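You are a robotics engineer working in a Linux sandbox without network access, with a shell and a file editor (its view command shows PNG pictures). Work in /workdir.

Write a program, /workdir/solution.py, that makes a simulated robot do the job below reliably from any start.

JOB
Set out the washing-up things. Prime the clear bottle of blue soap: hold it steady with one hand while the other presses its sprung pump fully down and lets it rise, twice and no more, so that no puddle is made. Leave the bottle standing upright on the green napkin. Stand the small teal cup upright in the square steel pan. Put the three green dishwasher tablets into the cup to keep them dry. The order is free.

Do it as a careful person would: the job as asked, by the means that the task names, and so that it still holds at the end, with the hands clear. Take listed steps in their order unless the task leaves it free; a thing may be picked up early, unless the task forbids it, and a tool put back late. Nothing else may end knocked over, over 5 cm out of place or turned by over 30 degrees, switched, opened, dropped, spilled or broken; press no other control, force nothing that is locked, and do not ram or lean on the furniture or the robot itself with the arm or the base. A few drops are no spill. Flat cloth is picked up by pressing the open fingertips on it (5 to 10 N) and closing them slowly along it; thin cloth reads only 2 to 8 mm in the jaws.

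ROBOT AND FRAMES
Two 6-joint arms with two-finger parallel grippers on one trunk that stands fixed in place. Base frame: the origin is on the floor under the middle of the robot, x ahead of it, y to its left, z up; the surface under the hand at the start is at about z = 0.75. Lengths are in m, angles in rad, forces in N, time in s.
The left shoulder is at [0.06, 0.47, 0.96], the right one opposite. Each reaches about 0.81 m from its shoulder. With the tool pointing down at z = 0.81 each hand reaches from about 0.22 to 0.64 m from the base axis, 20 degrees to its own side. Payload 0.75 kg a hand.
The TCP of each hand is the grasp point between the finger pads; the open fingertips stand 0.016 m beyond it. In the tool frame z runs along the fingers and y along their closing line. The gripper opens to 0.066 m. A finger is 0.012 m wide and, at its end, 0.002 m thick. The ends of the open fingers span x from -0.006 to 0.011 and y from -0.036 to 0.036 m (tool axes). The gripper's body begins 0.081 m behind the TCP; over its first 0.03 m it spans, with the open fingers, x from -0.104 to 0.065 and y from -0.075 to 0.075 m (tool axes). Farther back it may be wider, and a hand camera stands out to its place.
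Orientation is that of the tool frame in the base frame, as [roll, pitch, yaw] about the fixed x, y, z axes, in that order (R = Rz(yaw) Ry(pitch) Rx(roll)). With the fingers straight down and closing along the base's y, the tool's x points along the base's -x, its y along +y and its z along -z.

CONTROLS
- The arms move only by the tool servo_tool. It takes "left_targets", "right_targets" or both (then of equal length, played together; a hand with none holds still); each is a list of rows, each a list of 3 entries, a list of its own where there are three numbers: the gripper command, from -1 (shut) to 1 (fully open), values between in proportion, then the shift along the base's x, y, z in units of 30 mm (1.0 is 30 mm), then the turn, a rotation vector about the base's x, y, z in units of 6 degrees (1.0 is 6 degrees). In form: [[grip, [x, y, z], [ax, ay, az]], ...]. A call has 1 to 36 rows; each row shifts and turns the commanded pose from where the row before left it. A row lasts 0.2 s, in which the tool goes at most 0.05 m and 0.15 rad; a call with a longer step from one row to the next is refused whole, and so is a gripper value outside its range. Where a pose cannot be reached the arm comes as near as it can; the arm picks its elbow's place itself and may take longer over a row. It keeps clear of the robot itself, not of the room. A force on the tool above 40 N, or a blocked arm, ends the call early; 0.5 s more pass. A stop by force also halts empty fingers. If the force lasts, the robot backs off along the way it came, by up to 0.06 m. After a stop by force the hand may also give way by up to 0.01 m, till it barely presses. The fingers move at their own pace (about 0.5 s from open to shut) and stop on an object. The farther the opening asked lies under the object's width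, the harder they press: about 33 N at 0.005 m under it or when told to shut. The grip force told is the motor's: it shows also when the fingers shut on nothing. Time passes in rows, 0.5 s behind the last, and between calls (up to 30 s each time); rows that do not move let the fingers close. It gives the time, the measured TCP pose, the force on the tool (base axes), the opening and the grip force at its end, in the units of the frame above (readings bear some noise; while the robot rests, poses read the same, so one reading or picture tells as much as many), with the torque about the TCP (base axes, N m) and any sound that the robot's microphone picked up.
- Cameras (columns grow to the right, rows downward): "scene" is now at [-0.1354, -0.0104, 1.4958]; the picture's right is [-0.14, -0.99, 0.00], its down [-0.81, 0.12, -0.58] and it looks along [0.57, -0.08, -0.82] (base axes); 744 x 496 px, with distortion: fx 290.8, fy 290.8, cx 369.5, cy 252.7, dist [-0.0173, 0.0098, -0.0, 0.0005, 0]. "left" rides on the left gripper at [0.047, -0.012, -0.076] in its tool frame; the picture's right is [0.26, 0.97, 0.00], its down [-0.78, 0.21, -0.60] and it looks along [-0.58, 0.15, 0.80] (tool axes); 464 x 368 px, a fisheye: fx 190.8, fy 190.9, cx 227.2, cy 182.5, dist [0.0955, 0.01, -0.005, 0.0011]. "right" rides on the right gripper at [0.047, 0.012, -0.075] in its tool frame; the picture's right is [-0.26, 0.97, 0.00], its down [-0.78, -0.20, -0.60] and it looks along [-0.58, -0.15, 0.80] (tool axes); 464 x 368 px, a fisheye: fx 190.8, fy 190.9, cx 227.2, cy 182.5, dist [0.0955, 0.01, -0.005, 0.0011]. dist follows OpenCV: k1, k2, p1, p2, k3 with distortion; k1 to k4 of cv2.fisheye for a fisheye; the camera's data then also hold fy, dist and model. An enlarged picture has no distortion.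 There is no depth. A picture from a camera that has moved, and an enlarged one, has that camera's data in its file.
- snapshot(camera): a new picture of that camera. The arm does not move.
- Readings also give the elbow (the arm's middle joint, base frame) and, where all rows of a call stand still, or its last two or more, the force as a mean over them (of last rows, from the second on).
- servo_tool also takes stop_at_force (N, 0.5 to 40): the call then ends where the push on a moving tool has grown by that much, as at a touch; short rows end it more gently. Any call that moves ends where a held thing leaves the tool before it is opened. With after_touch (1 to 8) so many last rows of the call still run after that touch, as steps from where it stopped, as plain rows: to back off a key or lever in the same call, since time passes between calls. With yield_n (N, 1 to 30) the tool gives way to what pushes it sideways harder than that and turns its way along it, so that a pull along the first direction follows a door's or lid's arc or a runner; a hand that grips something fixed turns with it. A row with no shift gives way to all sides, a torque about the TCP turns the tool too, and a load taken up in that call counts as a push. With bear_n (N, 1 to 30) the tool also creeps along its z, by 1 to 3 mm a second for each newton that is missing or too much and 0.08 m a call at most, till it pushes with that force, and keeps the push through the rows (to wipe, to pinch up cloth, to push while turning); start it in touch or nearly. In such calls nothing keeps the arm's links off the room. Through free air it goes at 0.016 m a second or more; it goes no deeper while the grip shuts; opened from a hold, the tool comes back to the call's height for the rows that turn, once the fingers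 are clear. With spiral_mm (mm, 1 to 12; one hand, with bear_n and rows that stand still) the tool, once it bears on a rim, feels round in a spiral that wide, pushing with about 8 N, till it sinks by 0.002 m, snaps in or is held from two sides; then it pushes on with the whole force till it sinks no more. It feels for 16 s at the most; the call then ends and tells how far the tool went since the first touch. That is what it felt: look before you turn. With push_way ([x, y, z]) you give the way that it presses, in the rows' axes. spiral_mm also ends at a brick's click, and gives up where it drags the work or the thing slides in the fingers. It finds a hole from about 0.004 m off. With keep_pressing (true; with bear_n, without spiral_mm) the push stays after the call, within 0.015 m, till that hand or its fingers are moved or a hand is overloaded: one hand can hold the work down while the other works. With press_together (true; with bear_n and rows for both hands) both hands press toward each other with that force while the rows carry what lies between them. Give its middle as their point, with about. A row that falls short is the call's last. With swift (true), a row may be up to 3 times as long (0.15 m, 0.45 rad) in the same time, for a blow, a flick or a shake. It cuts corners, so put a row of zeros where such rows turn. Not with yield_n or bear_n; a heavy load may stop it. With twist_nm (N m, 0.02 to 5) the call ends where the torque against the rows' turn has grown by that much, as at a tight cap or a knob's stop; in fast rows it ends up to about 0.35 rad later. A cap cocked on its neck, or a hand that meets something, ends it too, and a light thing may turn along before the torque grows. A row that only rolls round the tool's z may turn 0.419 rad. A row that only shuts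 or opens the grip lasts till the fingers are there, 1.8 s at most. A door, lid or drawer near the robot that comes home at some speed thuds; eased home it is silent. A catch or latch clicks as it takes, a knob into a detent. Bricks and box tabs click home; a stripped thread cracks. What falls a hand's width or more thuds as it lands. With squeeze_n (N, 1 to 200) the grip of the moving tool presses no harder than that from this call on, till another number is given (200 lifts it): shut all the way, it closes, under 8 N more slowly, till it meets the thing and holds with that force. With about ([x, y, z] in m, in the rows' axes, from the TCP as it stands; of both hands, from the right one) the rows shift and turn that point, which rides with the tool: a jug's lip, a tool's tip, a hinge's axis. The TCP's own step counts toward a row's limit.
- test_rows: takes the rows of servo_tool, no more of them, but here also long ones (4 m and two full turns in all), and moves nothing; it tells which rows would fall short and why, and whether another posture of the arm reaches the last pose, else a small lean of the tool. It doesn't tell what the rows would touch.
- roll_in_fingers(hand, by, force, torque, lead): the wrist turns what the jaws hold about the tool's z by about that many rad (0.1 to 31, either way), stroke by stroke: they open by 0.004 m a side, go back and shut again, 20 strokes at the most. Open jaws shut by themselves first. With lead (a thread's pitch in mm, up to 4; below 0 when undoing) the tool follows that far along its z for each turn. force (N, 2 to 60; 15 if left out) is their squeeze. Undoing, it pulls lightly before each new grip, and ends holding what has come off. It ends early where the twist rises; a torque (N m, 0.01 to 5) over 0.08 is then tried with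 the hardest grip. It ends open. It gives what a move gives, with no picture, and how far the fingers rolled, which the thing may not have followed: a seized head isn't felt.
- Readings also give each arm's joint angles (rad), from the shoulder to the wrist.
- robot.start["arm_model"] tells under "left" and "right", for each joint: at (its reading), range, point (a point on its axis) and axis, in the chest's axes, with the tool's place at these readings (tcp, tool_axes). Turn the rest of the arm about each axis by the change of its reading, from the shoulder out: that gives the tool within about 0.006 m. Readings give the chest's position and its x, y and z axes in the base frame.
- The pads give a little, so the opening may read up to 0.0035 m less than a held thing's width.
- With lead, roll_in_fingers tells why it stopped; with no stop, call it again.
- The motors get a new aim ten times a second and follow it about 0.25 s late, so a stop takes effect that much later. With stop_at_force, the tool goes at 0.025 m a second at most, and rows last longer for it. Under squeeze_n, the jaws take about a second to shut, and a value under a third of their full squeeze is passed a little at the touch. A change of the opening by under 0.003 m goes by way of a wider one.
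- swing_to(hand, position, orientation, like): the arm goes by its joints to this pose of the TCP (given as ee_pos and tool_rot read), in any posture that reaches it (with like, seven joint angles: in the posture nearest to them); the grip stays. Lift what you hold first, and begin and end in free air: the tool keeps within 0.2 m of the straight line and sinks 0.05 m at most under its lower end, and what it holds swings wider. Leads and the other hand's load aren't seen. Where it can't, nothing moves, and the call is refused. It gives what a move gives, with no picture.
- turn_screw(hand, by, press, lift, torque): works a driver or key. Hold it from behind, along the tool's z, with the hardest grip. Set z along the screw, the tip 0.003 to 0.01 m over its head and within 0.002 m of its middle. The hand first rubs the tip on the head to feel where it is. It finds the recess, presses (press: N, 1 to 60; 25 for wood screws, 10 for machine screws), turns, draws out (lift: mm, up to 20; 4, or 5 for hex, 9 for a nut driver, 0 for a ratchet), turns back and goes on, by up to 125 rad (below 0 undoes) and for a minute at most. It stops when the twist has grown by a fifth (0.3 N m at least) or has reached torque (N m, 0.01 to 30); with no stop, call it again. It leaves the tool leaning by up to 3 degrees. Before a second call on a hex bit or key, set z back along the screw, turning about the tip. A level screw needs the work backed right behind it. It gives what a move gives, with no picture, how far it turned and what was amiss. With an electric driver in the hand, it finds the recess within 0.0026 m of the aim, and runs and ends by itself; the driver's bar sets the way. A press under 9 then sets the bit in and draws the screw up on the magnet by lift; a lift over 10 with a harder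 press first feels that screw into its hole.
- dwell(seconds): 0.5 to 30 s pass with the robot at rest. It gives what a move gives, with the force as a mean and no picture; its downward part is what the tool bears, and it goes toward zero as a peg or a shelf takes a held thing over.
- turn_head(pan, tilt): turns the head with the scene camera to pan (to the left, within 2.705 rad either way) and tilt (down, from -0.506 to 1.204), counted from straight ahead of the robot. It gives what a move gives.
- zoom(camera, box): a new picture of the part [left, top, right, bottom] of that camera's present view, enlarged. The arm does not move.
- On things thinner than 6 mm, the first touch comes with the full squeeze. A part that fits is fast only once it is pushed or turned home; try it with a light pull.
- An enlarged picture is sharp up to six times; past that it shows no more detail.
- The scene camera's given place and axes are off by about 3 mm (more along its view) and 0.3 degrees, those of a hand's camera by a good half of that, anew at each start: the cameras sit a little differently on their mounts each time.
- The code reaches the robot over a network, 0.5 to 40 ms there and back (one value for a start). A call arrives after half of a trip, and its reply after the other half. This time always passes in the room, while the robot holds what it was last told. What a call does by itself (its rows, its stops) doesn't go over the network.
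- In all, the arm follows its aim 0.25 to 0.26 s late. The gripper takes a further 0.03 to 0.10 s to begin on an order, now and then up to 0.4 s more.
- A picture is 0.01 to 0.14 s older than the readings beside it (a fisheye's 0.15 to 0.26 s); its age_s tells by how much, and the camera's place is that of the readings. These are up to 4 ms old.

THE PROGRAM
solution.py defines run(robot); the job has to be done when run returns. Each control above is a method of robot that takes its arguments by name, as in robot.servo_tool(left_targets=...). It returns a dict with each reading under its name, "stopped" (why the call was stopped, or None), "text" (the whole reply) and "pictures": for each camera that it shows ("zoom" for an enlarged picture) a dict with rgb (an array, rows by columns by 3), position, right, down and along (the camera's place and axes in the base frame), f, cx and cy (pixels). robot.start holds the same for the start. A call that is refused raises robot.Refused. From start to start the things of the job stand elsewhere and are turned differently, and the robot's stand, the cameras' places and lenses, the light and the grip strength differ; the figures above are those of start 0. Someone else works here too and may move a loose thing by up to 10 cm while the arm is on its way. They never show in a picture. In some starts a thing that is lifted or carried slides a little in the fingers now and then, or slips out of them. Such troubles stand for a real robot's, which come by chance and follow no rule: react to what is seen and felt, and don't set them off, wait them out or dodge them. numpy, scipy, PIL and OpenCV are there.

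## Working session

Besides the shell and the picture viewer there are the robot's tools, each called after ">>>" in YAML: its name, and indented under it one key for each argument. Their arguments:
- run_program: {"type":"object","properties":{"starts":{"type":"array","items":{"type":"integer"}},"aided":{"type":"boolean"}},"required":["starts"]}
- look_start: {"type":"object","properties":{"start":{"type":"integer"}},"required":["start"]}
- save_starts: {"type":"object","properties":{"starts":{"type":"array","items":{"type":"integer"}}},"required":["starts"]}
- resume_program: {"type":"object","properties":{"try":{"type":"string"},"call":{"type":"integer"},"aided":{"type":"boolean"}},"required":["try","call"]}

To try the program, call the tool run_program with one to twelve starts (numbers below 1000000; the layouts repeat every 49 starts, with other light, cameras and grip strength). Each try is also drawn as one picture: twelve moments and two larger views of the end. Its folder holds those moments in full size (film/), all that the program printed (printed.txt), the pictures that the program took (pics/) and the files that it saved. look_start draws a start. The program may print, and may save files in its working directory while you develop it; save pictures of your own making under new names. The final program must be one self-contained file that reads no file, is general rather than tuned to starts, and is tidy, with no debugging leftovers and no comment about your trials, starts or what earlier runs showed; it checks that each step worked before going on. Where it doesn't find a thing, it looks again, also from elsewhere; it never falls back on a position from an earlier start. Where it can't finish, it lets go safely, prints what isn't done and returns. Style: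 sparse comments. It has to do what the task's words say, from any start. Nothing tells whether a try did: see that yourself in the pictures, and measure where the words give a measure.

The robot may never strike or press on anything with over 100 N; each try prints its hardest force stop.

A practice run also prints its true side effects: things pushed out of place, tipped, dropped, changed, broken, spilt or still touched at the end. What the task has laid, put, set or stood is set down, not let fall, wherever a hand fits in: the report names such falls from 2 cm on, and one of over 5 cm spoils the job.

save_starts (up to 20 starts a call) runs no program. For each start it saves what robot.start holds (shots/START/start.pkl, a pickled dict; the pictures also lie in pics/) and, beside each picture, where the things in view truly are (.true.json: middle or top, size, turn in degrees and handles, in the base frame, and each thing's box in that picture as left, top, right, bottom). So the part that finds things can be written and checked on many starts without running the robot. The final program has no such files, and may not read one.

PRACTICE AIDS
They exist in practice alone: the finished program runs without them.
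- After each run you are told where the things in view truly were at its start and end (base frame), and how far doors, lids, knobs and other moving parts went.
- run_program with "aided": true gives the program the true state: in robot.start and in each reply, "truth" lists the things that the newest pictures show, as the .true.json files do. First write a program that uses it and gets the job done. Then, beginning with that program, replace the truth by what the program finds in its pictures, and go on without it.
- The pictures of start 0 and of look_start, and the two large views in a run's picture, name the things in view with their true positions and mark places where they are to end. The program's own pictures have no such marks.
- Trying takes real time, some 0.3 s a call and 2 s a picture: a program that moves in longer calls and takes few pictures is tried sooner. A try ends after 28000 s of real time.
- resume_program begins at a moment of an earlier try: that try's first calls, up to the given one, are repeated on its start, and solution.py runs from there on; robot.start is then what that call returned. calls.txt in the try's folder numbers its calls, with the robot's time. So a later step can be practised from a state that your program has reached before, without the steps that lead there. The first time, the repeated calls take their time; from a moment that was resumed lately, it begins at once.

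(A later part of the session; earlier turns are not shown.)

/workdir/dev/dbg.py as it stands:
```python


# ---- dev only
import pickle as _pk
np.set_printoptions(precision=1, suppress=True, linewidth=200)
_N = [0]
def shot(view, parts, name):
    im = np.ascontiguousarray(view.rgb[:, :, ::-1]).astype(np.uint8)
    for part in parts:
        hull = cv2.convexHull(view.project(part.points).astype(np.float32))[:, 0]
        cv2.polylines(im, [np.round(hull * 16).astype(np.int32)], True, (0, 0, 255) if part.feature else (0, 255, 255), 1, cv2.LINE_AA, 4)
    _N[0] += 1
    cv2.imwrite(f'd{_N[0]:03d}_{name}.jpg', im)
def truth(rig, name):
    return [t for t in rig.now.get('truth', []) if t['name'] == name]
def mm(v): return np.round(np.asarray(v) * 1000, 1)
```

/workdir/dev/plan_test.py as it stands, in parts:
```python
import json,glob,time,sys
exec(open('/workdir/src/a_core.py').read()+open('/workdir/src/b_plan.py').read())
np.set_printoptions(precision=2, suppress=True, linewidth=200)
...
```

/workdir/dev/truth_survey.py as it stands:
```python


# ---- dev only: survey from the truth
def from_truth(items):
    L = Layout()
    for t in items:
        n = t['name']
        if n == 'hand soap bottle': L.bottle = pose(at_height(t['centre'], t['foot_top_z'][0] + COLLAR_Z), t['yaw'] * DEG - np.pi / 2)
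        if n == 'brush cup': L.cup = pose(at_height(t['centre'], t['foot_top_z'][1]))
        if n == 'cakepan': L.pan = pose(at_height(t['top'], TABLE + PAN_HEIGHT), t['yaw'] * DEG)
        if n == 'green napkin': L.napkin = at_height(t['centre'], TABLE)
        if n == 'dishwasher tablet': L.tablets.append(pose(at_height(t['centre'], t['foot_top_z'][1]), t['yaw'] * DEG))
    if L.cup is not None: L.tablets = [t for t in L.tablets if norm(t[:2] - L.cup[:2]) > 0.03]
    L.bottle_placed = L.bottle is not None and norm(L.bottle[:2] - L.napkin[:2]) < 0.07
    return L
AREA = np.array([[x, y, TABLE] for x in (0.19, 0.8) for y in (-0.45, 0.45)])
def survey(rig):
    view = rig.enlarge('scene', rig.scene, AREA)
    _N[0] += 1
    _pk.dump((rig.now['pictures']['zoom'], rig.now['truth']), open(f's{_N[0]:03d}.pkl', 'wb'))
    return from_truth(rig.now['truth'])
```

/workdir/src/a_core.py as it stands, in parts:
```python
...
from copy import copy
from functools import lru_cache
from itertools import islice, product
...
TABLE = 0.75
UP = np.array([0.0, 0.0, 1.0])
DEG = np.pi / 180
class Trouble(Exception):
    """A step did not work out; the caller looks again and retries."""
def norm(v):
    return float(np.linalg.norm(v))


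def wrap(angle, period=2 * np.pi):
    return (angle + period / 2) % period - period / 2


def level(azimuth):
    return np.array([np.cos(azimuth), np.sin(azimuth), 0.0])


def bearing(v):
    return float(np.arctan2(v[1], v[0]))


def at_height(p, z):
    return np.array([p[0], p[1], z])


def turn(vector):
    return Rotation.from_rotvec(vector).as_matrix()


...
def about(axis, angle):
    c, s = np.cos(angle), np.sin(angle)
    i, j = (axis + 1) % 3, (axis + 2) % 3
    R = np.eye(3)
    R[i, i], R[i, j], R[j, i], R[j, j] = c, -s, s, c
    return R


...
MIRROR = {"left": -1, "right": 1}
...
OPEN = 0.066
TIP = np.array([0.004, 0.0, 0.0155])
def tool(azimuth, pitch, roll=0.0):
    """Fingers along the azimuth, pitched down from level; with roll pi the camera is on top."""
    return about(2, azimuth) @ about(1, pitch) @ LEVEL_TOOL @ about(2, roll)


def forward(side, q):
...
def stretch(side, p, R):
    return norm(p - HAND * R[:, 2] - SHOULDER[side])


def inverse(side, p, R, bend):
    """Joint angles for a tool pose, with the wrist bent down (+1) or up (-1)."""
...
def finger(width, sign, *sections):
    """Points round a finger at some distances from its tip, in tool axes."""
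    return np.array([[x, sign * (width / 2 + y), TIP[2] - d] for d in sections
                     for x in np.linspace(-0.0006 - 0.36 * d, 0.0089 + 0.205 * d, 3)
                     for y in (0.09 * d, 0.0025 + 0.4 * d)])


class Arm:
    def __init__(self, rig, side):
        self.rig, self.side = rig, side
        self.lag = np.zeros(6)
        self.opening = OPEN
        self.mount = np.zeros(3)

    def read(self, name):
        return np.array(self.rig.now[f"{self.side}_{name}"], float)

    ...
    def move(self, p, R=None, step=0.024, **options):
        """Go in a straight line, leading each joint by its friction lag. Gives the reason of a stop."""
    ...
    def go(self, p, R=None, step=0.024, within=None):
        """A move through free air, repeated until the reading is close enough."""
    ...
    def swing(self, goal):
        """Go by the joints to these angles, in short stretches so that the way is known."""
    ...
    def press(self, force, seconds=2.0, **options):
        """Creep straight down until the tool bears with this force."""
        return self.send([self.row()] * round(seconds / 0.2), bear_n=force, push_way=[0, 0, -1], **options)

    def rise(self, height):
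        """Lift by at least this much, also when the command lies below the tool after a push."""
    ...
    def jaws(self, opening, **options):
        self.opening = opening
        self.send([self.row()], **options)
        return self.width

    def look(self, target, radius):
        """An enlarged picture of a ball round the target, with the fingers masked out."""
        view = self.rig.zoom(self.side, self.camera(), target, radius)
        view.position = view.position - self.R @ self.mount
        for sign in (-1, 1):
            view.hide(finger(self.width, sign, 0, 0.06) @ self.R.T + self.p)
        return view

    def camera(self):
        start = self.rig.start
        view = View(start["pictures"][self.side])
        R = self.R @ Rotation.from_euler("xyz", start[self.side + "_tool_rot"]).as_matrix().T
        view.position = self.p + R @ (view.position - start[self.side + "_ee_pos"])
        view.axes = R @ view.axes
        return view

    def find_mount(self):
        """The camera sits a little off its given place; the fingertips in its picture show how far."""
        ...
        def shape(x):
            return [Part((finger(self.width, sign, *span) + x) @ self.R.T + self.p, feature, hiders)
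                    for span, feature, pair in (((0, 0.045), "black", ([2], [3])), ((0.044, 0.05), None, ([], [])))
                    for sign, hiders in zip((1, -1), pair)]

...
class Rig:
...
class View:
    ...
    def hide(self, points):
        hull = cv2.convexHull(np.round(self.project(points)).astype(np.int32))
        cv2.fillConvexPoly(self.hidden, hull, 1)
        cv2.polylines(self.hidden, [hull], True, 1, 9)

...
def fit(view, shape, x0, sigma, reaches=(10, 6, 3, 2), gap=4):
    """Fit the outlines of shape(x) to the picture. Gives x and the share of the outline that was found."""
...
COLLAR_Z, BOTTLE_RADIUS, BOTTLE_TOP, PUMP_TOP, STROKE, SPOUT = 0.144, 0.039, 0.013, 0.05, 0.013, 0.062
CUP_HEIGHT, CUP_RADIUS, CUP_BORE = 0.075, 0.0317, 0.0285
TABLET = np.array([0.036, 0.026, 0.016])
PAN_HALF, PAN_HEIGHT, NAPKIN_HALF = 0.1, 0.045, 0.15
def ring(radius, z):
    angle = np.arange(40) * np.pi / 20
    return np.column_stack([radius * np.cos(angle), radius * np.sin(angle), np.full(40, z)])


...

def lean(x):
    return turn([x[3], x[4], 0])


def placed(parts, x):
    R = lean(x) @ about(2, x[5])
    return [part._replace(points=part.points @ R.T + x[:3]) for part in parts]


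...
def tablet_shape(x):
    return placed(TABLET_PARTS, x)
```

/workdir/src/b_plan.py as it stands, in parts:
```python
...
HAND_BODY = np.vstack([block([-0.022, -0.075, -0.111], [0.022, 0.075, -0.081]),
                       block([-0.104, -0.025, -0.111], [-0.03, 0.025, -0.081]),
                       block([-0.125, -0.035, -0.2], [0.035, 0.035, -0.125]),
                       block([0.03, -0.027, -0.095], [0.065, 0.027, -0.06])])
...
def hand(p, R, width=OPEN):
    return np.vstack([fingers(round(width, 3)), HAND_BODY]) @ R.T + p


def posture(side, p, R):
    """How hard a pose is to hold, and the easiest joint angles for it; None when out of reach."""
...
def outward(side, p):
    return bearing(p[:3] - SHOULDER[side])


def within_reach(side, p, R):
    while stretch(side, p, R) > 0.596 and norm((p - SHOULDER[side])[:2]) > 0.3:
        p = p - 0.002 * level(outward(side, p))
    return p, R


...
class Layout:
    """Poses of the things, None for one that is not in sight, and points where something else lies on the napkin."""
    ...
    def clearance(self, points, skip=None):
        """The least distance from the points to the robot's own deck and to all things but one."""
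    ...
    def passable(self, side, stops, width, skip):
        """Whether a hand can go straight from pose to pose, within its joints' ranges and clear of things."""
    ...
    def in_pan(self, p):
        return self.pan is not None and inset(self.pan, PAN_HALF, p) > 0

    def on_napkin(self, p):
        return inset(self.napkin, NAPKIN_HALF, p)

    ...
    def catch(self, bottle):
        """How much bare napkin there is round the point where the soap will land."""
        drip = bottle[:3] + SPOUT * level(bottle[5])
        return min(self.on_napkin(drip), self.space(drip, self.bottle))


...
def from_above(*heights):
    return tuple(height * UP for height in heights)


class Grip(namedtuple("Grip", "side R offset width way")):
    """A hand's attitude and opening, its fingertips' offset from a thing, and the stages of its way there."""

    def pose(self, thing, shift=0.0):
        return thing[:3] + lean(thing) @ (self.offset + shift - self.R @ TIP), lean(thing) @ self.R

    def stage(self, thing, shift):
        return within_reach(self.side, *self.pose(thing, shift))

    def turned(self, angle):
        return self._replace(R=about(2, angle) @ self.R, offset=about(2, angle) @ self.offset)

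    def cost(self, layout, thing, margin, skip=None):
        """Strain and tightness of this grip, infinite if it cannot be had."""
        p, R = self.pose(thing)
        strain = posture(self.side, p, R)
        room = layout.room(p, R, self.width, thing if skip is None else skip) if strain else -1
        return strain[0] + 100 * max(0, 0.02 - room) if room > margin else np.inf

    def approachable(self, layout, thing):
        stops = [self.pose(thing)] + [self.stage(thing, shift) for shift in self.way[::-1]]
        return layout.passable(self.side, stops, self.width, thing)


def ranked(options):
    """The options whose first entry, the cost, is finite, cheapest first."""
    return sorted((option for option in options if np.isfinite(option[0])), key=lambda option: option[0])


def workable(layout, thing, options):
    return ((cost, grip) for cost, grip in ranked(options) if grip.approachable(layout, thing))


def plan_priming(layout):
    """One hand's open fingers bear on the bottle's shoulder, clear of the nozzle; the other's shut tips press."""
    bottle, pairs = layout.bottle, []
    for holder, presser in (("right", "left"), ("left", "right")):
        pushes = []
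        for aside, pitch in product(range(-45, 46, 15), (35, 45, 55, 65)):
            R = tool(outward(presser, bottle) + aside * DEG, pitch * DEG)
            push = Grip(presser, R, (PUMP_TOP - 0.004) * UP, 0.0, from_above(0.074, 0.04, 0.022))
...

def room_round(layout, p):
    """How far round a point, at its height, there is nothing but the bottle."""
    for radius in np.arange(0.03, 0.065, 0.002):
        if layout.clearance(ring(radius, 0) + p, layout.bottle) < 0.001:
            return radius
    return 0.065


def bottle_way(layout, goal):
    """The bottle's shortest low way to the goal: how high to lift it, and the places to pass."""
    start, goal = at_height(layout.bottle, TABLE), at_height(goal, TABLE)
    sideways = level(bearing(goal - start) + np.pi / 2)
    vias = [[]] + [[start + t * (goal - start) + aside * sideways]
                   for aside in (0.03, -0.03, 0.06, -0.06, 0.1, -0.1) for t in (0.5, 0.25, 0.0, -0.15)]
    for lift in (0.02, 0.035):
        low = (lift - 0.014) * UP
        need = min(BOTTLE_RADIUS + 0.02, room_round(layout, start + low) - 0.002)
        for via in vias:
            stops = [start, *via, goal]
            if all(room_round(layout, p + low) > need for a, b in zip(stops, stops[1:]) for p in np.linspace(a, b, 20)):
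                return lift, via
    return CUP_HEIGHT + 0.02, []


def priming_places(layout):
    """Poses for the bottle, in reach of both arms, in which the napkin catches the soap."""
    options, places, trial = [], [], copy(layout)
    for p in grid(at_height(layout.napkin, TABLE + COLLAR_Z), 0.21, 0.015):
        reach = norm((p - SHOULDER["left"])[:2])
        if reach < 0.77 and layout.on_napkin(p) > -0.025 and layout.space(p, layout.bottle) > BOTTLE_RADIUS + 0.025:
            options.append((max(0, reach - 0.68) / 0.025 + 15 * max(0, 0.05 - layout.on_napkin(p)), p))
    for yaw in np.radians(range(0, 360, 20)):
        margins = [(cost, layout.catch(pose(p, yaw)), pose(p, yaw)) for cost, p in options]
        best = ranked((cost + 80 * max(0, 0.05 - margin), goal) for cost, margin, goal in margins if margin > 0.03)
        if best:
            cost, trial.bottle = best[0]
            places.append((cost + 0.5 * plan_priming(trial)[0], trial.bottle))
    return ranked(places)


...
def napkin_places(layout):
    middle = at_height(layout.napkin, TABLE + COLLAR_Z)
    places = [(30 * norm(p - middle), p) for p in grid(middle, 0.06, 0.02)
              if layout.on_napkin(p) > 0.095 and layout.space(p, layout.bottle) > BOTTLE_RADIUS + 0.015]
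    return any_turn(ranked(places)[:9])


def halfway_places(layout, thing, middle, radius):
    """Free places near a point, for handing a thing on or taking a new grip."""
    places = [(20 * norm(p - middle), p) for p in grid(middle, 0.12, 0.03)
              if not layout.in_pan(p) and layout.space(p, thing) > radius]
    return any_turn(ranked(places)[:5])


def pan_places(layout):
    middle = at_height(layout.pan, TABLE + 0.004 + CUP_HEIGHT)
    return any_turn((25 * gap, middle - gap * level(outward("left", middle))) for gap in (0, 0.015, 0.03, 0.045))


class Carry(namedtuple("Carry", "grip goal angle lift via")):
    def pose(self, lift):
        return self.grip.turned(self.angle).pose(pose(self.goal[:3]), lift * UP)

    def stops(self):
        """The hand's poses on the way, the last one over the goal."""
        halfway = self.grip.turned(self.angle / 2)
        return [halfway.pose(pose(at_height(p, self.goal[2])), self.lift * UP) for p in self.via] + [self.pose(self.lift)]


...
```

```bash
cd /workdir; python - <<'EOF'
s=open('src/a_core.py').read()
s=s.replace('''def lean(x):
    return turn([x[3], x[4], 0])


def placed(parts, x):
    R = lean(x) @ about(2, x[5])
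    return [part._replace(points=part.points @ R.T + x[:3]) for part in parts]
''','''def frame(x):
    return turn([x[3], x[4], 0]) @ about(2, x[5])


def placed(parts, x):
    R = frame(x)
    return [part._replace(points=part.points @ R.T + x[:3]) for part in parts]
''')
s=s.replace('''        self.mount = np.zeros(3)

''','''        self.mount = np.zeros(3)
        self.load = None

''',1)
s=s.replace('''            view.hide(finger(self.width, sign, 0, 0.06) @ self.R.T + self.p)
''','''            view.hide(finger(self.width, sign, 0, 0.06) @ self.R.T + self.p)
        if self.load is not None:
            view.hide(self.load @ self.R.T + self.p)
''')
open('src/a_core.py','w').write(s)

s=open('src/b_plan.py').read()
a=s.index('class Grip('); b=s.index('def room_round')
s=s[:a]+'''class Grip(namedtuple("Grip", "side R offset width way")):
    """In a thing's own axes: a hand's attitude, the place of its fingertips and the stages of its way there."""

    def pose(self, thing, shift=0.0):
        axes = frame(thing)
        return thing[:3] + axes @ (self.offset + shift - self.R @ TIP), axes @ self.R

    def stage(self, thing, shift):
        return within_reach(self.side, *self.pose(thing, shift))

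    def cost(self, layout, thing, margin, skip=None):
        """Strain and tightness of this grip, infinite if it cannot be had."""
        p, R = self.pose(thing)
        strain = posture(self.side, p, R)
        room = layout.room(p, R, self.width, thing if skip is None else skip) if strain else -1
        return strain[0] + 100 * max(0, 0.02 - room) if room > margin else np.inf

    def approachable(self, layout, thing):
        stops = [self.pose(thing)] + [self.stage(thing, shift) for shift in self.way[::-1]]
        return layout.passable(self.side, stops, self.width, thing)

    def nozzle_gap(self, shifts, width, down=0.0):
        return min(nozzle_gap(hand(*self.pose(np.zeros(6), shift), width), np.zeros(6), down).min() for shift in shifts)


def ranked(options):
    """The options whose first entry, the cost, is finite, cheapest first."""
    return sorted((option for option in options if np.isfinite(option[0])), key=lambda option: option[0])


def workable(layout, thing, options):
    return ((cost, grip) for cost, grip in ranked(options) if grip.approachable(layout, thing))


def holding_grips(layout, side):
    """The bottle is wider than the jaws, so the open fingers steady it by bearing on both sides of its shoulder."""
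    bottle, options = layout.bottle, []
    for aside in range(-65, 66, 5):
        azimuth = outward(side, bottle) - bottle[5] + aside * DEG
        back = -level(azimuth)
        way = (0.07 * back + 0.05 * UP, 0.02 * back + 0.025 * UP, 0.004 * back + 0.009 * UP)
        grip = Grip(side, tool(azimuth, 27 * DEG, np.pi), (BOTTLE_TOP + 0.006) * UP + 0.008 * back, 0.06, way)
        gap = grip.nozzle_gap((0.006 * back, -0.008 * back, *way[1:]), grip.width, STROKE)
        if gap > 0.004:
            cost = grip.cost(layout, bottle, 0.012) + abs(abs(aside) - 25) * DEG + 300 * max(0, 0.012 - gap)
            options.append((cost, grip))
    return workable(layout, bottle, options)


def pushing_grips(layout, side):
    """The shut fingertips on the middle of the pump."""
    bottle, options = layout.bottle, []
    for aside, pitch in product(range(-45, 46, 15), (35, 45, 55, 65)):
        R = tool(outward(side, bottle) - bottle[5] + aside * DEG, pitch * DEG)
        grip = Grip(side, R, (PUMP_TOP + 0.002) * UP, 0.0, from_above(0.07, 0.035, 0.016))
        if grip.nozzle_gap([0.0], 0.0) > 0.004:
            options.append((grip.cost(layout, bottle, 0.012) + (abs(aside) + 2 * abs(pitch - 55)) * DEG, grip))
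    return workable(layout, bottle, options)


def plan_priming(layout):
    """The cost and the grips of the best pair of hands that keep apart."""
    bottle, pairs = layout.bottle, [(np.inf, None, None)]
    for holder, presser in (("right", "left"), ("left", "right")):
        holds = [(cost, hold, cKDTree(hand(*hold.pose(bottle), hold.width)))
                 for cost, hold in holding_grips(layout, holder)]
        for push_cost, push in pushing_grips(layout, presser) if holds else ():
            points = hand(*push.pose(bottle, -0.006 * UP), 0.0)
            for cost, hold, body in holds:
                apart = body.query(points[points[:, 2] > bottle[2] + 0.065])[0].min()
                if apart > 0.028:
                    pairs.append((cost + push_cost + 100 * max(0, 0.05 - apart), hold, push))
    return min(pairs, key=lambda pair: pair[0])


def bottle_grips(layout, side):
    """The fingers take the pump's head from two sides, their tips so low that the pump cannot be pushed in."""
    bottle, options = layout.bottle, []
    for azimuth, pitch in product(np.radians(range(0, 360, 10)), np.radians(range(40, 131, 10))):
        height = BOTTLE_TOP + 0.002 + 0.005 * abs(np.cos(pitch))
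        offset = height * UP + (0.033 - height) / np.tan(pitch) * level(azimuth)
        grip = Grip(side, tool(azimuth, pitch), offset, 0.06, from_above(0.085, 0.05, 0.025, 0.01))
        cost = grip.cost(layout, bottle, 0.012) + 1.5 * abs(pitch - 80 * DEG)
        if np.isfinite(cost):
            p, R = grip.pose(bottle)
            gap = min(grip.nozzle_gap([0.0], 0.038), grip.nozzle_gap([0.0], 0.05),
                      grip.nozzle_gap(from_above(0, 0.012, 0.024), grip.width))
            if gap > 0.004 and layout.clearance(HAND_BODY @ R.T + p) > 0.01:
                options.append((cost + 300 * max(0, 0.012 - gap), grip))
    return workable(layout, bottle, options)


def tablet_grips(layout, tablet, side, quarters):
    """Grips across a tablet's width (even quarters) or length, if need be a little askew."""
    options = []
    for quarter, askew, tip, gap in product(quarters, (0, 10, -10, 20, -20), range(-40, 41, 10), (0.018, 0.012)):
        width = TABLET[1 - quarter % 2] + gap + 0.004 * bool(askew)
        grip = Grip(side, tool((90 * quarter + askew) * DEG, (90 + tip) * DEG), -0.007 * UP, width,
                    from_above(0.085, 0.045, 0.027, 0.013))
        options.append((grip.cost(layout, tablet, 0.004) + 0.04 * abs(tip) + 0.15 * abs(askew) + (gap < 0.015), grip))
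    return workable(layout, tablet, options)


def dropping_grips(layout, depth):
    """The left hand's fingertips, with a tablet between them, this deep in the cup."""
    way, options = from_above(*(depth + np.array([0.065, 0.04, 0.022, 0.004]))), []
    for angle, tip in product(range(0, 360, 20), (0, -10, -20)):
        grip = Grip("left", tool(angle * DEG, (90 + tip) * DEG), -depth * UP, TABLET[1], way)
        options.append((grip.cost(layout, layout.cup, 0.012) + 0.1 * abs(tip), grip))
    return workable(layout, layout.cup, options)


def cup_grips(layout):
    """One finger inside the cup and one outside."""
    options = []
    for angle, tip, inner in product(range(0, 360, 20), (0, 10, -10, 20, -20, 30), (1, -1)):
        offset = inner * (CUP_RADIUS - 0.002) * level((angle + 90) * DEG) - 0.014 * UP
        grip = Grip("left", tool(angle * DEG, (90 + tip) * DEG), offset, 0.02, from_above(0.08, 0.045, 0.022))
        options.append((grip.cost(layout, layout.cup, 0.01) + 0.05 * abs(tip), grip))
    return workable(layout, layout.cup, options)


'''+s[b:]
a=s.index('class Carry(')
s=s[:a]+'''Carry = namedtuple("Carry", "grip lift places")


def plan_carry(layout, thing, grips, goals, way):
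    """The cheapest way to take the thing to one of the goals; way(goal) gives the lift and the places to pass."""
    options, ways = [], {}
    for (grip_cost, grip), (goal_cost, goal) in product(islice(grips, 60), goals):
        angle = wrap(goal[5] - thing[5])
        strain = posture(grip.side, *grip.pose(goal))
        if strain:
            options.append((grip_cost + goal_cost + strain[0] + 0.5 * abs(angle), grip, goal, angle))
    for _, grip, goal, angle in ranked(options)[:300]:
        if np.isfinite(grip.cost(layout, goal, 0.01, thing)):
            if tuple(goal[:2]) not in ways:
                ways[tuple(goal[:2])] = way(goal)
            lift, via = ways[tuple(goal[:2])]
            places = [thing, pose(at_height(via, goal[2]), thing[5] + angle / 2), goal]
            stops = [grip.pose(thing)] + [grip.pose(place, lift * UP) for place in places]
            if layout.passable(grip.side, stops, grip.width, thing):
                return Carry(grip, lift, places)
    return None


def plan_bottle(layout, goals):
    carries = (plan_carry(layout, layout.bottle, bottle_grips(layout, side), goals, partial(bottle_way, layout))
               for side in ("right", "left"))
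    return next(filter(None, carries), None)


def over_the_pan(thing, goal):
    return PAN_HEIGHT + 0.018, (thing[:3] + goal[:3]) / 2
'''
a=s.index('def bottle_way'); b=s.index('def priming_places')
s=s[:a]+'''def bottle_way(layout, goal):
    """The bottle's shortest low way to the goal: how high to lift it, and a place to pass."""
    start, goal = at_height(layout.bottle, TABLE), at_height(goal, TABLE)
    sideways = level(bearing(goal - start) + np.pi / 2)
    vias = [start + share * (goal - start) + aside * sideways
            for aside in (0, 0.03, -0.03, 0.06, -0.06, 0.1, -0.1) for share in (0.5, 0.25, 0.0, -0.15)]
    for lift in (0.018, 0.034):
        low = (lift - 0.014) * UP
        need = min(BOTTLE_RADIUS + 0.02, room_round(layout, start + low) - 0.002)
        for via in vias:
            if all(room_round(layout, p + low) > need for p in [*np.linspace(start, via, 12), *np.linspace(via, goal, 20)]):
                return lift, via
    return CUP_HEIGHT + 0.02, vias[0]


'''+s[b:]
open('src/b_plan.py','w').write(s)
EOF
sed -i 's/^from functools import lru_cache/from functools import lru_cache, partial/' src/a_core.py
cat > src/d_job.py <<'EOF'


# ---------------------------------------------------------------- the job

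Kind = namedtuple("Kind", "name shape radius sigma widths")
BOTTLE = Kind("the bottle", bottle_shape, 0.07, [0.01, 0.01, 0.01, 0.07, 0.07, 1e-4], (0.033, 0.046))
CUP = Kind("the cup", cup_shape, 0.055, [0.01, 0.01, 0.01, 0.02, 0.02, 1e-4], (-0.001, 0.008))
TAB = Kind("the tablet", tablet_shape, 0.028, [0.01, 0.01, 0.01, 0.005, 0.005, 0.2], (0.012, 0.042))

REST = {side: inverse(side, np.array([0.28, -0.4 * s, 1.1]), tool(0.3 * s, np.pi / 2), 1) for side, s in MIRROR.items()}
SHOULDER_JOINT = np.eye(6)[1]
DROP_DEPTHS = (0.02, 0.016, 0.008)


class Job:
    def __init__(self, robot):
        self.rig = Rig(robot)
        self.arms = {"left": self.rig.left, "right": self.rig.right}
        self.layout = Layout()
        self.presses = self.stowed = 0

    def travel(self, arm, goal):
        """Swing to these joint angles, with the arm raised on the way if it would pass close to something."""
        def room(*stops):
            poses = [forward(arm.side, q) for a, b in zip(stops, stops[1:]) for q in np.linspace(a, b, 16)]
            return min(min(self.layout.room(p, R, OPEN), p[2] - TABLE - 0.02) for p, R in poses)

        start = arm.q
        need = min(0.06, room(start, start), room(goal, goal)) - 0.006
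        ways = [(start, start - first * SHOULDER_JOINT, goal - last * SHOULDER_JOINT, goal)
                for first, last in ((0, 0), (0, 0.25), (0.25, 0), (0.25, 0.25), (0, 0.5), (0.5, 0), (0.5, 0.5))]
        way = next((way for way in ways if room(*way) > need), ways[-1])
        for before, q in zip(way, way[1:]):
            if norm(q - before) > 0.1:
                arm.swing(q)

    def rest(self):
        for side, arm in self.arms.items():
            self.travel(arm, REST[side])

    def spot(self, arm, thing, kind, reach):
        view = arm.look(thing[:3], kind.radius + reach)
        seen, quality = locate(view, kind.shape, thing[:6], kind.sigma, reach)
        if quality < 0.5:
            raise Trouble(f"{kind.name} is not where it was")
        return seen

    def home_in(self, grip, thing, kind):
        """Come down to a grip in stages, each corrected by the hand's camera. Gives the thing as the arm reads it."""
        arm = self.arms[grip.side]
        bend = np.sign(posture(grip.side, *grip.pose(thing))[1][4])
        self.travel(arm, inverse(grip.side, *grip.stage(thing, grip.way[0] + 0.012 * UP), bend))
        for i, shift in enumerate(grip.way):
            for _ in range(3):
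                arm.go(*grip.stage(thing, shift), step=0.012)
                thing = self.spot(arm, thing, kind, 0.012 if i else 0.03)
                if norm((grip.stage(thing, shift)[0] - arm.p)[:2]) < 0.003 + 0.12 * norm(shift):
                    break
        arm.go(*grip.pose(thing), step=0.008)
        return thing

    def withdraw(self, grip, thing):
        arm = self.arms[grip.side]
        for shift in grip.way[1::-1]:
            arm.go(*grip.stage(thing, shift), step=0.015)

    def check_hold(self, arm, kind):
        if not kind.widths[0] < arm.width < kind.widths[1]:
            raise Trouble(f"{kind.name} is not in the fingers")

    def take(self, grip, thing, kind, lift):
        arm = self.arms[grip.side]
        arm.jaws(grip.width)
        seen = self.home_in(grip, thing, kind)
        arm.jaws(0.0)
        self.check_hold(arm, kind)
        arm.go(*grip.stage(seen, lift * UP), step=0.012, within=0.004)
        self.check_hold(arm, kind)
        return seen

    def set_down(self, grip, place):
        arm = self.arms[grip.side]
        arm.move(*grip.pose(place, 0.008 * UP), step=0.01)
        arm.press(4, 2.6)
        arm.jaws(grip.width)
        arm.rise(0.004)
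        self.withdraw(grip, place)

    def carry(self, plan, kind):
        grip, arm = plan.grip, self.arms[plan.grip.side]
        seen = self.take(grip, plan.places[0], kind, plan.lift)
        places = [place + seen - plan.places[0] for place in plan.places]
        for place in places[1:]:
            arm.go(*grip.stage(place, plan.lift * UP), step=0.015, within=0.005)
            self.check_hold(arm, kind)
        self.set_down(grip, places[-1])

    def pump(self, holder, bottle):
        """The bottle's pose as the holding hand sees it, with the depth of the pump as a seventh number."""
        view = holder.look(bottle[:3], 0.08)
        sigma = [0.005, 0.005, 0.005, 0.03, 0.03, 1e-4, 0.01]
        fits = [fit(view, bottle_shape, [*bottle[:6], down], sigma, (14, 8, 4, 2)) for down in (0, STROKE / 2, STROKE)]
        seen, quality = max(fits, key=lambda result: result[1])
        if quality < 0.5:
            raise Trouble("the pump is not in sight")
        return seen

    def steady(self, hold, bottle):
        """Bear on the bottle, and see that both fingertips are on its shoulder."""
        holder = self.arms[hold.side]
        holder.press(15, keep_pressing=True)
        bottle = self.pump(holder, bottle)
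        for side in (-0.5, 0.5):
            x, y, z = (holder.p + holder.R @ (TIP + [0, side * holder.width, 0]) - bottle[:3]) @ frame(bottle)
            if np.hypot(x, y) > BOTTLE_RADIUS or abs(z - hold.offset[2]) > 0.003:
                raise Trouble("the bottle is not held")
        return bottle

    def prime(self, hold, push):
        holder, presser = self.arms[hold.side], self.arms[push.side]
        holder.jaws(hold.width)
        presser.jaws(0.0)
        held = self.steady(hold, self.home_in(hold, self.layout.bottle, BOTTLE))
        top = held[6]
        bottle = self.home_in(push, self.layout.bottle, BOTTLE)
        while True:
            self.presses += 1
            for force in (15, 21, 27):
                presser.press(force, keep_pressing=True)
                held = self.pump(holder, held)
                if held[6] - top > STROKE - 0.001:
                    break
            if held[6] - top < 0.7 * STROKE:
                self.presses -= 1
                raise Trouble("the pump did not go down")
            presser.rise(STROKE + 0.015)
            held = self.pump(holder, held)
            if held[6] - top > 0.003:
                raise Trouble("the pump did not rise")
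            if self.presses == 2:
                break
            bottle = self.spot(presser, bottle, BOTTLE, 0.012)
            presser.go(*push.pose(bottle), step=0.008)
        self.withdraw(push, bottle)
        self.travel(presser, REST[push.side])
        holder.rise(0.004)
        self.withdraw(hold, held)

    def fetch(self, grip, tablet):
        self.take(grip, tablet, TAB, 0.06)
        self.layout.tablets = [other for other in self.layout.tablets if other is not tablet]
        p, R = grip.pose(tablet)
        self.rig.left.load = (tablet_shape(tablet)[0].points - p) @ R
        self.deliver()

    def deliver(self):
        arm = self.rig.left
        _, drop = next(dropping_grips(self.layout, DROP_DEPTHS[min(self.stowed, 2)]), (None, None))
        if drop is None:
            raise Trouble("the cup is out of reach")
        cup = self.home_in(drop, self.layout.cup, CUP)
        self.check_hold(arm, TAB)
        arm.jaws(arm.width + 0.007)
        arm.load = None
        self.stowed += 1
        self.withdraw(drop, cup)

    def bottle_step(self):
        layout = self.layout
        if layout.bottle is None or layout.napkin is None or not self.bottle_left():
            return None
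        if self.presses < 2 and layout.catch(layout.bottle) > 0.02:
            _, hold, push = plan_priming(layout)
            if hold:
                return partial(self.prime, hold, push)
        plan = plan_bottle(layout, priming_places(layout) if self.presses < 2 else napkin_places(layout))
        if plan is None:
            plan = plan_bottle(layout, halfway_places(layout, layout.bottle, np.array([0.36, -0.05, TABLE + COLLAR_Z]), 0.06))
        return plan and partial(self.carry, plan, BOTTLE)

    def tablet_step(self):
        layout = self.layout
        if layout.cup is None:
            return None
        if self.rig.left.load is not None:
            return self.deliver
        options = ranked((cost, grip, tablet) for tablet in layout.tablets
                         for cost, grip in islice(tablet_grips(layout, tablet, "left", (0, 2)), 1))
        if options:
            return partial(self.fetch, *options[0][1:])
        for tablet, side in product(layout.tablets, ("left", "right")):
            goals = halfway_places(layout, tablet, np.array([0.3, 0.06, TABLE + TABLET[2]]), 0.05)
            plan = plan_carry(layout, tablet, tablet_grips(layout, tablet, side, range(4)), goals, partial(over_the_pan, tablet))
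            if plan:
                return partial(self.carry, plan, TAB)
        return None

    def cup_step(self):
        layout = self.layout
        if layout.cup is None or layout.pan is None or layout.in_pan(layout.cup):
            return None
        plan = plan_carry(layout, layout.cup, cup_grips(layout), pan_places(layout), partial(over_the_pan, layout.cup))
        return plan and partial(self.carry, plan, CUP)

    def bottle_left(self):
        return self.presses < 2 or self.layout.on_napkin(self.layout.bottle) < 0.075

    def let_go(self):
        for side, arm in self.arms.items():
            if norm(arm.q - REST[side]) > 0.2:
                if arm.load is not None and not TAB.widths[0] < arm.width:
                    arm.load = None
                if arm.load is None and arm.width > 0.001:
                    arm.jaws(min(OPEN, arm.width + 0.015))
                arm.rise(0.004)
                arm.go(*within_reach(side, arm.p + 0.07 * UP, arm.R))

    def run(self):
        self.rest()
        for arm in self.arms.values():
            arm.find_mount()
        for _ in range(20):
            self.layout = survey(self.rig)
            step = self.rig.left.load is not None and self.tablet_step() or self.bottle_step() or self.tablet_step() or self.cup_step()
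            if not step:
                break
            try:
                step()
            except Trouble as trouble:
                print("TROUBLE", trouble)
                self.let_go()
            self.rest()


def run(robot):
    Job(robot).run()
EOF
python - <<'EOF'
s=open('/workdir/dev/truth_survey.py').read()
s=s.replace("if n == 'green napkin': L.napkin = at_height(t['centre'], TABLE)","if n == 'green napkin': L.napkin = pose(at_height(t['centre'], TABLE), bearing(np.subtract(t['corners'][1], t['corners'][0])))\n        if n == 'bunch of keys': L.clutter = ring(0.035, 0) + at_height(t['centre'], TABLE)")
s=s.replace("    L.bottle_placed = L.bottle is not None and norm(L.bottle[:2] - L.napkin[:2]) < 0.07\n","")
open('/workdir/dev/truth_survey.py','w').write(s)
EOF
cat > dev/trace.py <<'EOF'


# ---- dev only: trace to a file
import builtins as _b
_LOG = open('trace.txt', 'w')
def log(*a):
    _b.print(*a, file=_LOG, flush=True)
def print(*a):
    _b.print(*a); log(*a)
_locate = locate
_RIG = []
def locate(view, shape, x0, sigma, reach, *a):
    x, q = _locate(view, shape, x0, sigma, reach, *a)
    log(f'  d{_N[0] + 1:03d} see', shape.__name__[:3], 'jump', mm(x[:3] - x0[:3]), 'lean/yaw', np.round((x[3:6] - np.r_[0, 0, x0[5]]) / DEG, 1), 'q %.2f' % q)
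    shot(view, shape(x), shape.__name__[:3])
    return x, q
_LAST = {}
def _tr(full=False):
    out = []
    for t in _RIG[0].now.get('truth', []):
        s = None
        if t['name'] in ('hand soap bottle', 'brush cup', 'dishwasher tablet'):
            s = t['name'].split()[-1][:3] + ' %.0f %.0f %.0f t%s' % (t['centre'][0] * 1e3, t['centre'][1] * 1e3, t['foot_top_z'][0] * 1e3, t.get('tilt'))
        if t['name'] == 'hand soap pump': s = 'pump %.1f' % abs(t['now'] * 1e3)
        if s: out.append(s)
    new = [s for s in out if full or s not in _LAST.get('all', [])]
    if out: _LAST['all'] = out
    return '; '.join(new)
def _wrap(cls, name, after):
    f = getattr(cls, name)
    def g(self, *a, **k):
        t0 = _RIG[0].now['time'] if _RIG else 0
        r = f(self, *a, **k)
        after(self, r, a, k, t0)
        return r
    setattr(cls, name, g)
_wrap(Rig, '__init__', lambda s, r, a, k, t0: _RIG.append(s))
def _call(s, r, a, k, t0):
    _LAST['n'] = _LAST.get('n', 0) + 1
    if r.get('stopped'): print('STOP call', _LAST['n'], r['stopped'])
    if 'heard' in r.get('text', '') or 'thud' in r.get('text', ''): log('   SOUND', [l for l in r['text'].splitlines() if 'thud' in l or 'heard' in l])
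_wrap(Rig, 'call', _call)
for _n in ('press', 'rise', 'jaws'):
    _wrap(Arm, _n, lambda s, r, a, k, t0, _n=_n: log(f' {s.side[0]} {_n}{np.round(a, 3).tolist()} p', mm(s.p), 'w', mm(s.width), 'g', s.read('gripper_force'), 'F', s.read('force'), 'dt %.1f' % (s.rig.now['time'] - t0), '|', _tr()))
_wrap(Arm, 'go', lambda s, r, a, k, t0: log(f' {s.side[0]} go off', mm(s.p - a[0]), '|', _tr()))
_wrap(Job, 'pump', lambda s, r, a, k, t0: log('  pump depth', mm(r[6]), 'tips', mm((a[0].p + a[0].R @ TIP - r[:3]) @ frame(r) @ about(2, bearing(a[0].R[:, 2]) - r[5])), 'Fh', a[0].read('force'), _tr()))
def _final(s, r, a, k, t0):
    grip, kind = a[0], a[2]; arm = s.arms[grip.side]
    x, q = _locate(arm.look(r[:3], kind.radius + 0.012), kind.shape, r[:6], kind.sigma, 0.012)
    log('  FINAL', kind.name[4:7], 'err', mm((arm.p - grip.pose(x)[0]) @ about(2, bearing(arm.R[:, 1]) - np.pi / 2)), 'q %.2f' % q, 'pitch %.0f' % np.degrees(np.arcsin(-arm.R[2, 2])), 'stretch %.3f' % stretch(arm.side, arm.p, arm.R))
_wrap(Job, 'home_in', _final)
for _n in ('prime', 'carry', 'fetch', 'deliver', 'let_go'):
    def _before(name):
        f = getattr(Job, name)
        def g(self, *a, **k):
            log(name.upper(), 't=%.0f' % self.rig.now['time'], 'call', _LAST['n'], _tr(True)); return f(self, *a, **k)
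        setattr(Job, name, g)
    _before(_n)
EOF
cat > dev/build.sh <<'EOF'
cd /workdir
case $1 in
truth) cat src/a_core.py src/b_plan.py dev/dbg.py dev/truth_survey.py src/d_job.py dev/trace.py > solution.py;;
trace) cat src/a_core.py src/b_plan.py src/c_see.py src/d_job.py dev/dbg.py dev/trace.py dev/trace_see.py > solution.py;;
final) cat src/a_core.py src/b_plan.py src/c_see.py src/d_job.py > solution.py;;
esac
python -c "import ast; ast.parse(open('solution.py').read())"
EOF
sh dev/build.sh truth
```

```text
(no output)
```

>>> run_program:
  starts: [101,102,103]
  aided: true

```text
start 101: the program ran to its end; ended at 496 s after 348 calls; force stops 0; side effects: napkin table was pushed out of place; brush cup is still touched; picture: runs/021_start101/film.png
truly, at the start (base frame, m): hand soap bottle middle [0.375, -0.015, 0.828], turned 168.0 degrees; hand soap pump middle [0.376, -0.011, 0.928], slid to -0.0 (shut 0.0, open 0.013); green napkin middle [0.52, -0.26, 0.75], its own corners [[0.647, -0.091, 0.75], [0.35, -0.133, 0.75], [0.392, -0.43, 0.75], [0.689, -0.388, 0.75]], 100% lying open; brush cup middle [0.4, 0.25, 0.788], turned 180.0 degrees; cakepan top [0.55, 0.14, 0.754], turned 180.0 degrees; dishwasher tablet middle [0.289, 0.13, 0.758], turned 31.0 degrees; dishwasher tablet middle [0.294, 0.032, 0.758], turned -157.0 degrees; dishwasher tablet middle [0.502, -0.029, 0.758], turned -138.0 degrees; bunch of keys middle [0.4, -0.28, 0.754], turned -150.0 degrees; cake pan middle [0.55, 0.14, 0.772], turned 180.0 degrees
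truly, at the end (base frame, m): hand soap bottle middle [0.383, -0.151, 0.829], turned 56.0 degrees; hand soap pump middle [0.387, -0.153, 0.929], slid to -0.0 (shut 0.0, open 0.013); green napkin middle [0.457, -0.206, 0.751], its own corners [[0.558, -0.042, 0.75], [0.314, -0.111, 0.759], [0.368, -0.378, 0.75], [0.621, -0.306, 0.75]], 82% lying open; brush cup middle [0.286, 0.411, 1.064], turned -160.0 degrees; cakepan top [0.55, 0.14, 0.754], turned 180.0 degrees; dishwasher tablet middle [0.287, 0.412, 1.038], turned -23.0 degrees; dishwasher tablet middle [0.294, 0.032, 0.758], turned -157.0 degrees; dishwasher tablet middle [0.502, -0.029, 0.758], turned -138.0 degrees; bunch of keys middle [0.39, -0.267, 0.754], turned -172.0 degrees
truly, parts that move: hand soap pump slides from 0 (shut) to 13 (open) mm: -0 at the start, -0 to 13 on the way, -0 at the end
TROUBLE the tablet is not where it was
TROUBLE the tablet is not where it was
TROUBLE the tablet is not where it was
TROUBLE the tablet is not where it was
TROUBLE the tablet is not where it was
TROUBLE the tablet is not where it was
TROUBLE the tablet is not where it was
TROUBLE the tablet is not where it was
TROUBLE the tablet is not where it was
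TROUBLE the tablet is not where it was
TROUBLE the tablet is not where it was
TROUBLE the tablet is not where it was
TROUBLE the tablet is not where it was
TROUBLE the tablet is not where it was
TROUBLE the tablet is not where it was
TROUBLE the tablet is not where it was
TROUBLE the tablet is not where it was

start 102: the program ran to its end; ended at 450 s after 306 calls; force stops 0; side effects: brush cup is still touched; picture: runs/021_start102/film.png
truly, at the start (base frame, m): hand soap bottle middle [0.47, -0.032, 0.828], turned -51.0 degrees; hand soap pump middle [0.467, -0.035, 0.928], slid to -0.0 (shut 0.0, open 0.013); green napkin middle [0.52, -0.26, 0.75], its own corners [[0.647, -0.091, 0.75], [0.35, -0.133, 0.75], [0.392, -0.429, 0.75], [0.689, -0.388, 0.75]], 100% lying open; brush cup middle [0.4, 0.25, 0.788], turned 180.0 degrees; cakepan top [0.55, 0.14, 0.754], turned -180.0 degrees; dishwasher tablet middle [0.415, 0.129, 0.758], turned -77.0 degrees; dishwasher tablet middle [0.248, 0.19, 0.758], turned -55.0 degrees; dishwasher tablet middle [0.354, -0.022, 0.758], turned 134.0 degrees; cake pan middle [0.55, 0.14, 0.772], turned -180.0 degrees; bunch of keys middle [0.4, -0.28, 0.754], turned -150.0 degrees
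truly, at the end (base frame, m): hand soap bottle middle [0.518, -0.264, 0.829], turned 29.0 degrees; hand soap pump middle [0.52, -0.268, 0.929], slid to -0.0 (shut 0.0, open 0.013); green napkin middle [0.514, -0.254, 0.751], its own corners [[0.634, -0.084, 0.75], [0.349, -0.163, 0.75], [0.401, -0.422, 0.75], [0.675, -0.381, 0.75]], 97% lying open; brush cup middle [0.279, 0.404, 1.063], turned -163.0 degrees; cakepan top [0.55, 0.14, 0.754], turned -180.0 degrees; dishwasher tablet middle [0.415, 0.129, 0.758], turned -77.0 degrees; dishwasher tablet middle [0.278, 0.406, 1.037], turned -25.0 degrees; dishwasher tablet middle [0.354, -0.022, 0.758], turned 134.0 degrees; bunch of keys middle [0.401, -0.279, 0.754], turned -151.0 degrees
truly, parts that move: hand soap pump slides from 0 (shut) to 13 (open) mm: -0 at the start, -0 to 13 on the way, -0 at the end
TROUBLE the tablet is not where it was
TROUBLE the tablet is not where it was
TROUBLE the tablet is not where it was
TROUBLE the tablet is not where it was
TROUBLE the tablet is not where it was
TROUBLE the tablet is not where it was
TROUBLE the tablet is not where it was
TROUBLE the tablet is not where it was
TROUBLE the tablet is not where it was
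TROUBLE the tablet is not where it was
TROUBLE the tablet is not where it was
TROUBLE the tablet is not where it was
TROUBLE the tablet is not where it was
TROUBLE the tablet is not where it was
TROUBLE the tablet is not where it was
TROUBLE the tablet is not where it was

start 103: the program ran to its end; ended at 512 s after 359 calls; force stops 0; side effects: brush cup is still touched; picture: runs/021_start103/film.png
truly, at the start (base frame, m): hand soap bottle middle [0.399, 0.015, 0.828], turned -96.0 degrees; hand soap pump middle [0.395, 0.015, 0.928], slid to -0.0 (shut 0.0, open 0.013); green napkin middle [0.52, -0.21, 0.75], its own corners [[0.647, -0.041, 0.75], [0.35, -0.083, 0.75], [0.392, -0.38, 0.75], [0.689, -0.338, 0.75]], 100% lying open; brush cup middle [0.4, 0.3, 0.788], turned 180.0 degrees; cakepan top [0.55, 0.19, 0.754], turned 180.0 degrees; dishwasher tablet middle [0.279, 0.187, 0.758], turned 17.0 degrees; dishwasher tablet middle [0.29, 0.023, 0.758], turned 107.0 degrees; dishwasher tablet middle [0.413, 0.09, 0.758], turned -170.0 degrees; bunch of keys middle [0.4, -0.23, 0.754], turned -150.0 degrees; cake pan middle [0.55, 0.19, 0.772], turned 180.0 degrees
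truly, at the end (base frame, m): hand soap bottle middle [0.515, -0.164, 0.829], turned -9.0 degrees; hand soap pump middle [0.515, -0.168, 0.929], slid to -0.0 (shut 0.0, open 0.013); green napkin middle [0.513, -0.164, 0.75], its own corners [[0.597, 0.012, 0.75], [0.36, -0.081, 0.75], [0.406, -0.33, 0.75], [0.686, -0.262, 0.75]], 85% lying open; brush cup middle [0.288, 0.407, 1.059], turned -174.0 degrees; cakepan top [0.55, 0.19, 0.754], turned 180.0 degrees; dishwasher tablet middle [0.279, 0.187, 0.758], turned 17.0 degrees; dishwasher tablet middle [0.29, 0.41, 1.034], turned 164.0 degrees; dishwasher tablet middle [0.413, 0.09, 0.758], turned -170.0 degrees; bunch of keys middle [0.426, -0.196, 0.754], turned -153.0 degrees
truly, parts that move: hand soap pump slides from 0 (shut) to 13 (open) mm: -0 at the start, -0 to 13 on the way, -0 at the end
TROUBLE the tablet is not where it was
TROUBLE the tablet is not where it was
TROUBLE the tablet is not where it was
TROUBLE the tablet is not where it was
TROUBLE the tablet is not where it was
TROUBLE the tablet is not where it was
TROUBLE the tablet is not where it was
TROUBLE the tablet is not where it was
TROUBLE the tablet is not where it was
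TROUBLE the tablet is not where it was
TROUBLE the tablet is not where it was
TROUBLE the tablet is not where it was
TROUBLE the tablet is not where it was
TROUBLE the tablet is not where it was
TROUBLE the tablet is not where it was
TROUBLE the tablet is not where it was
```

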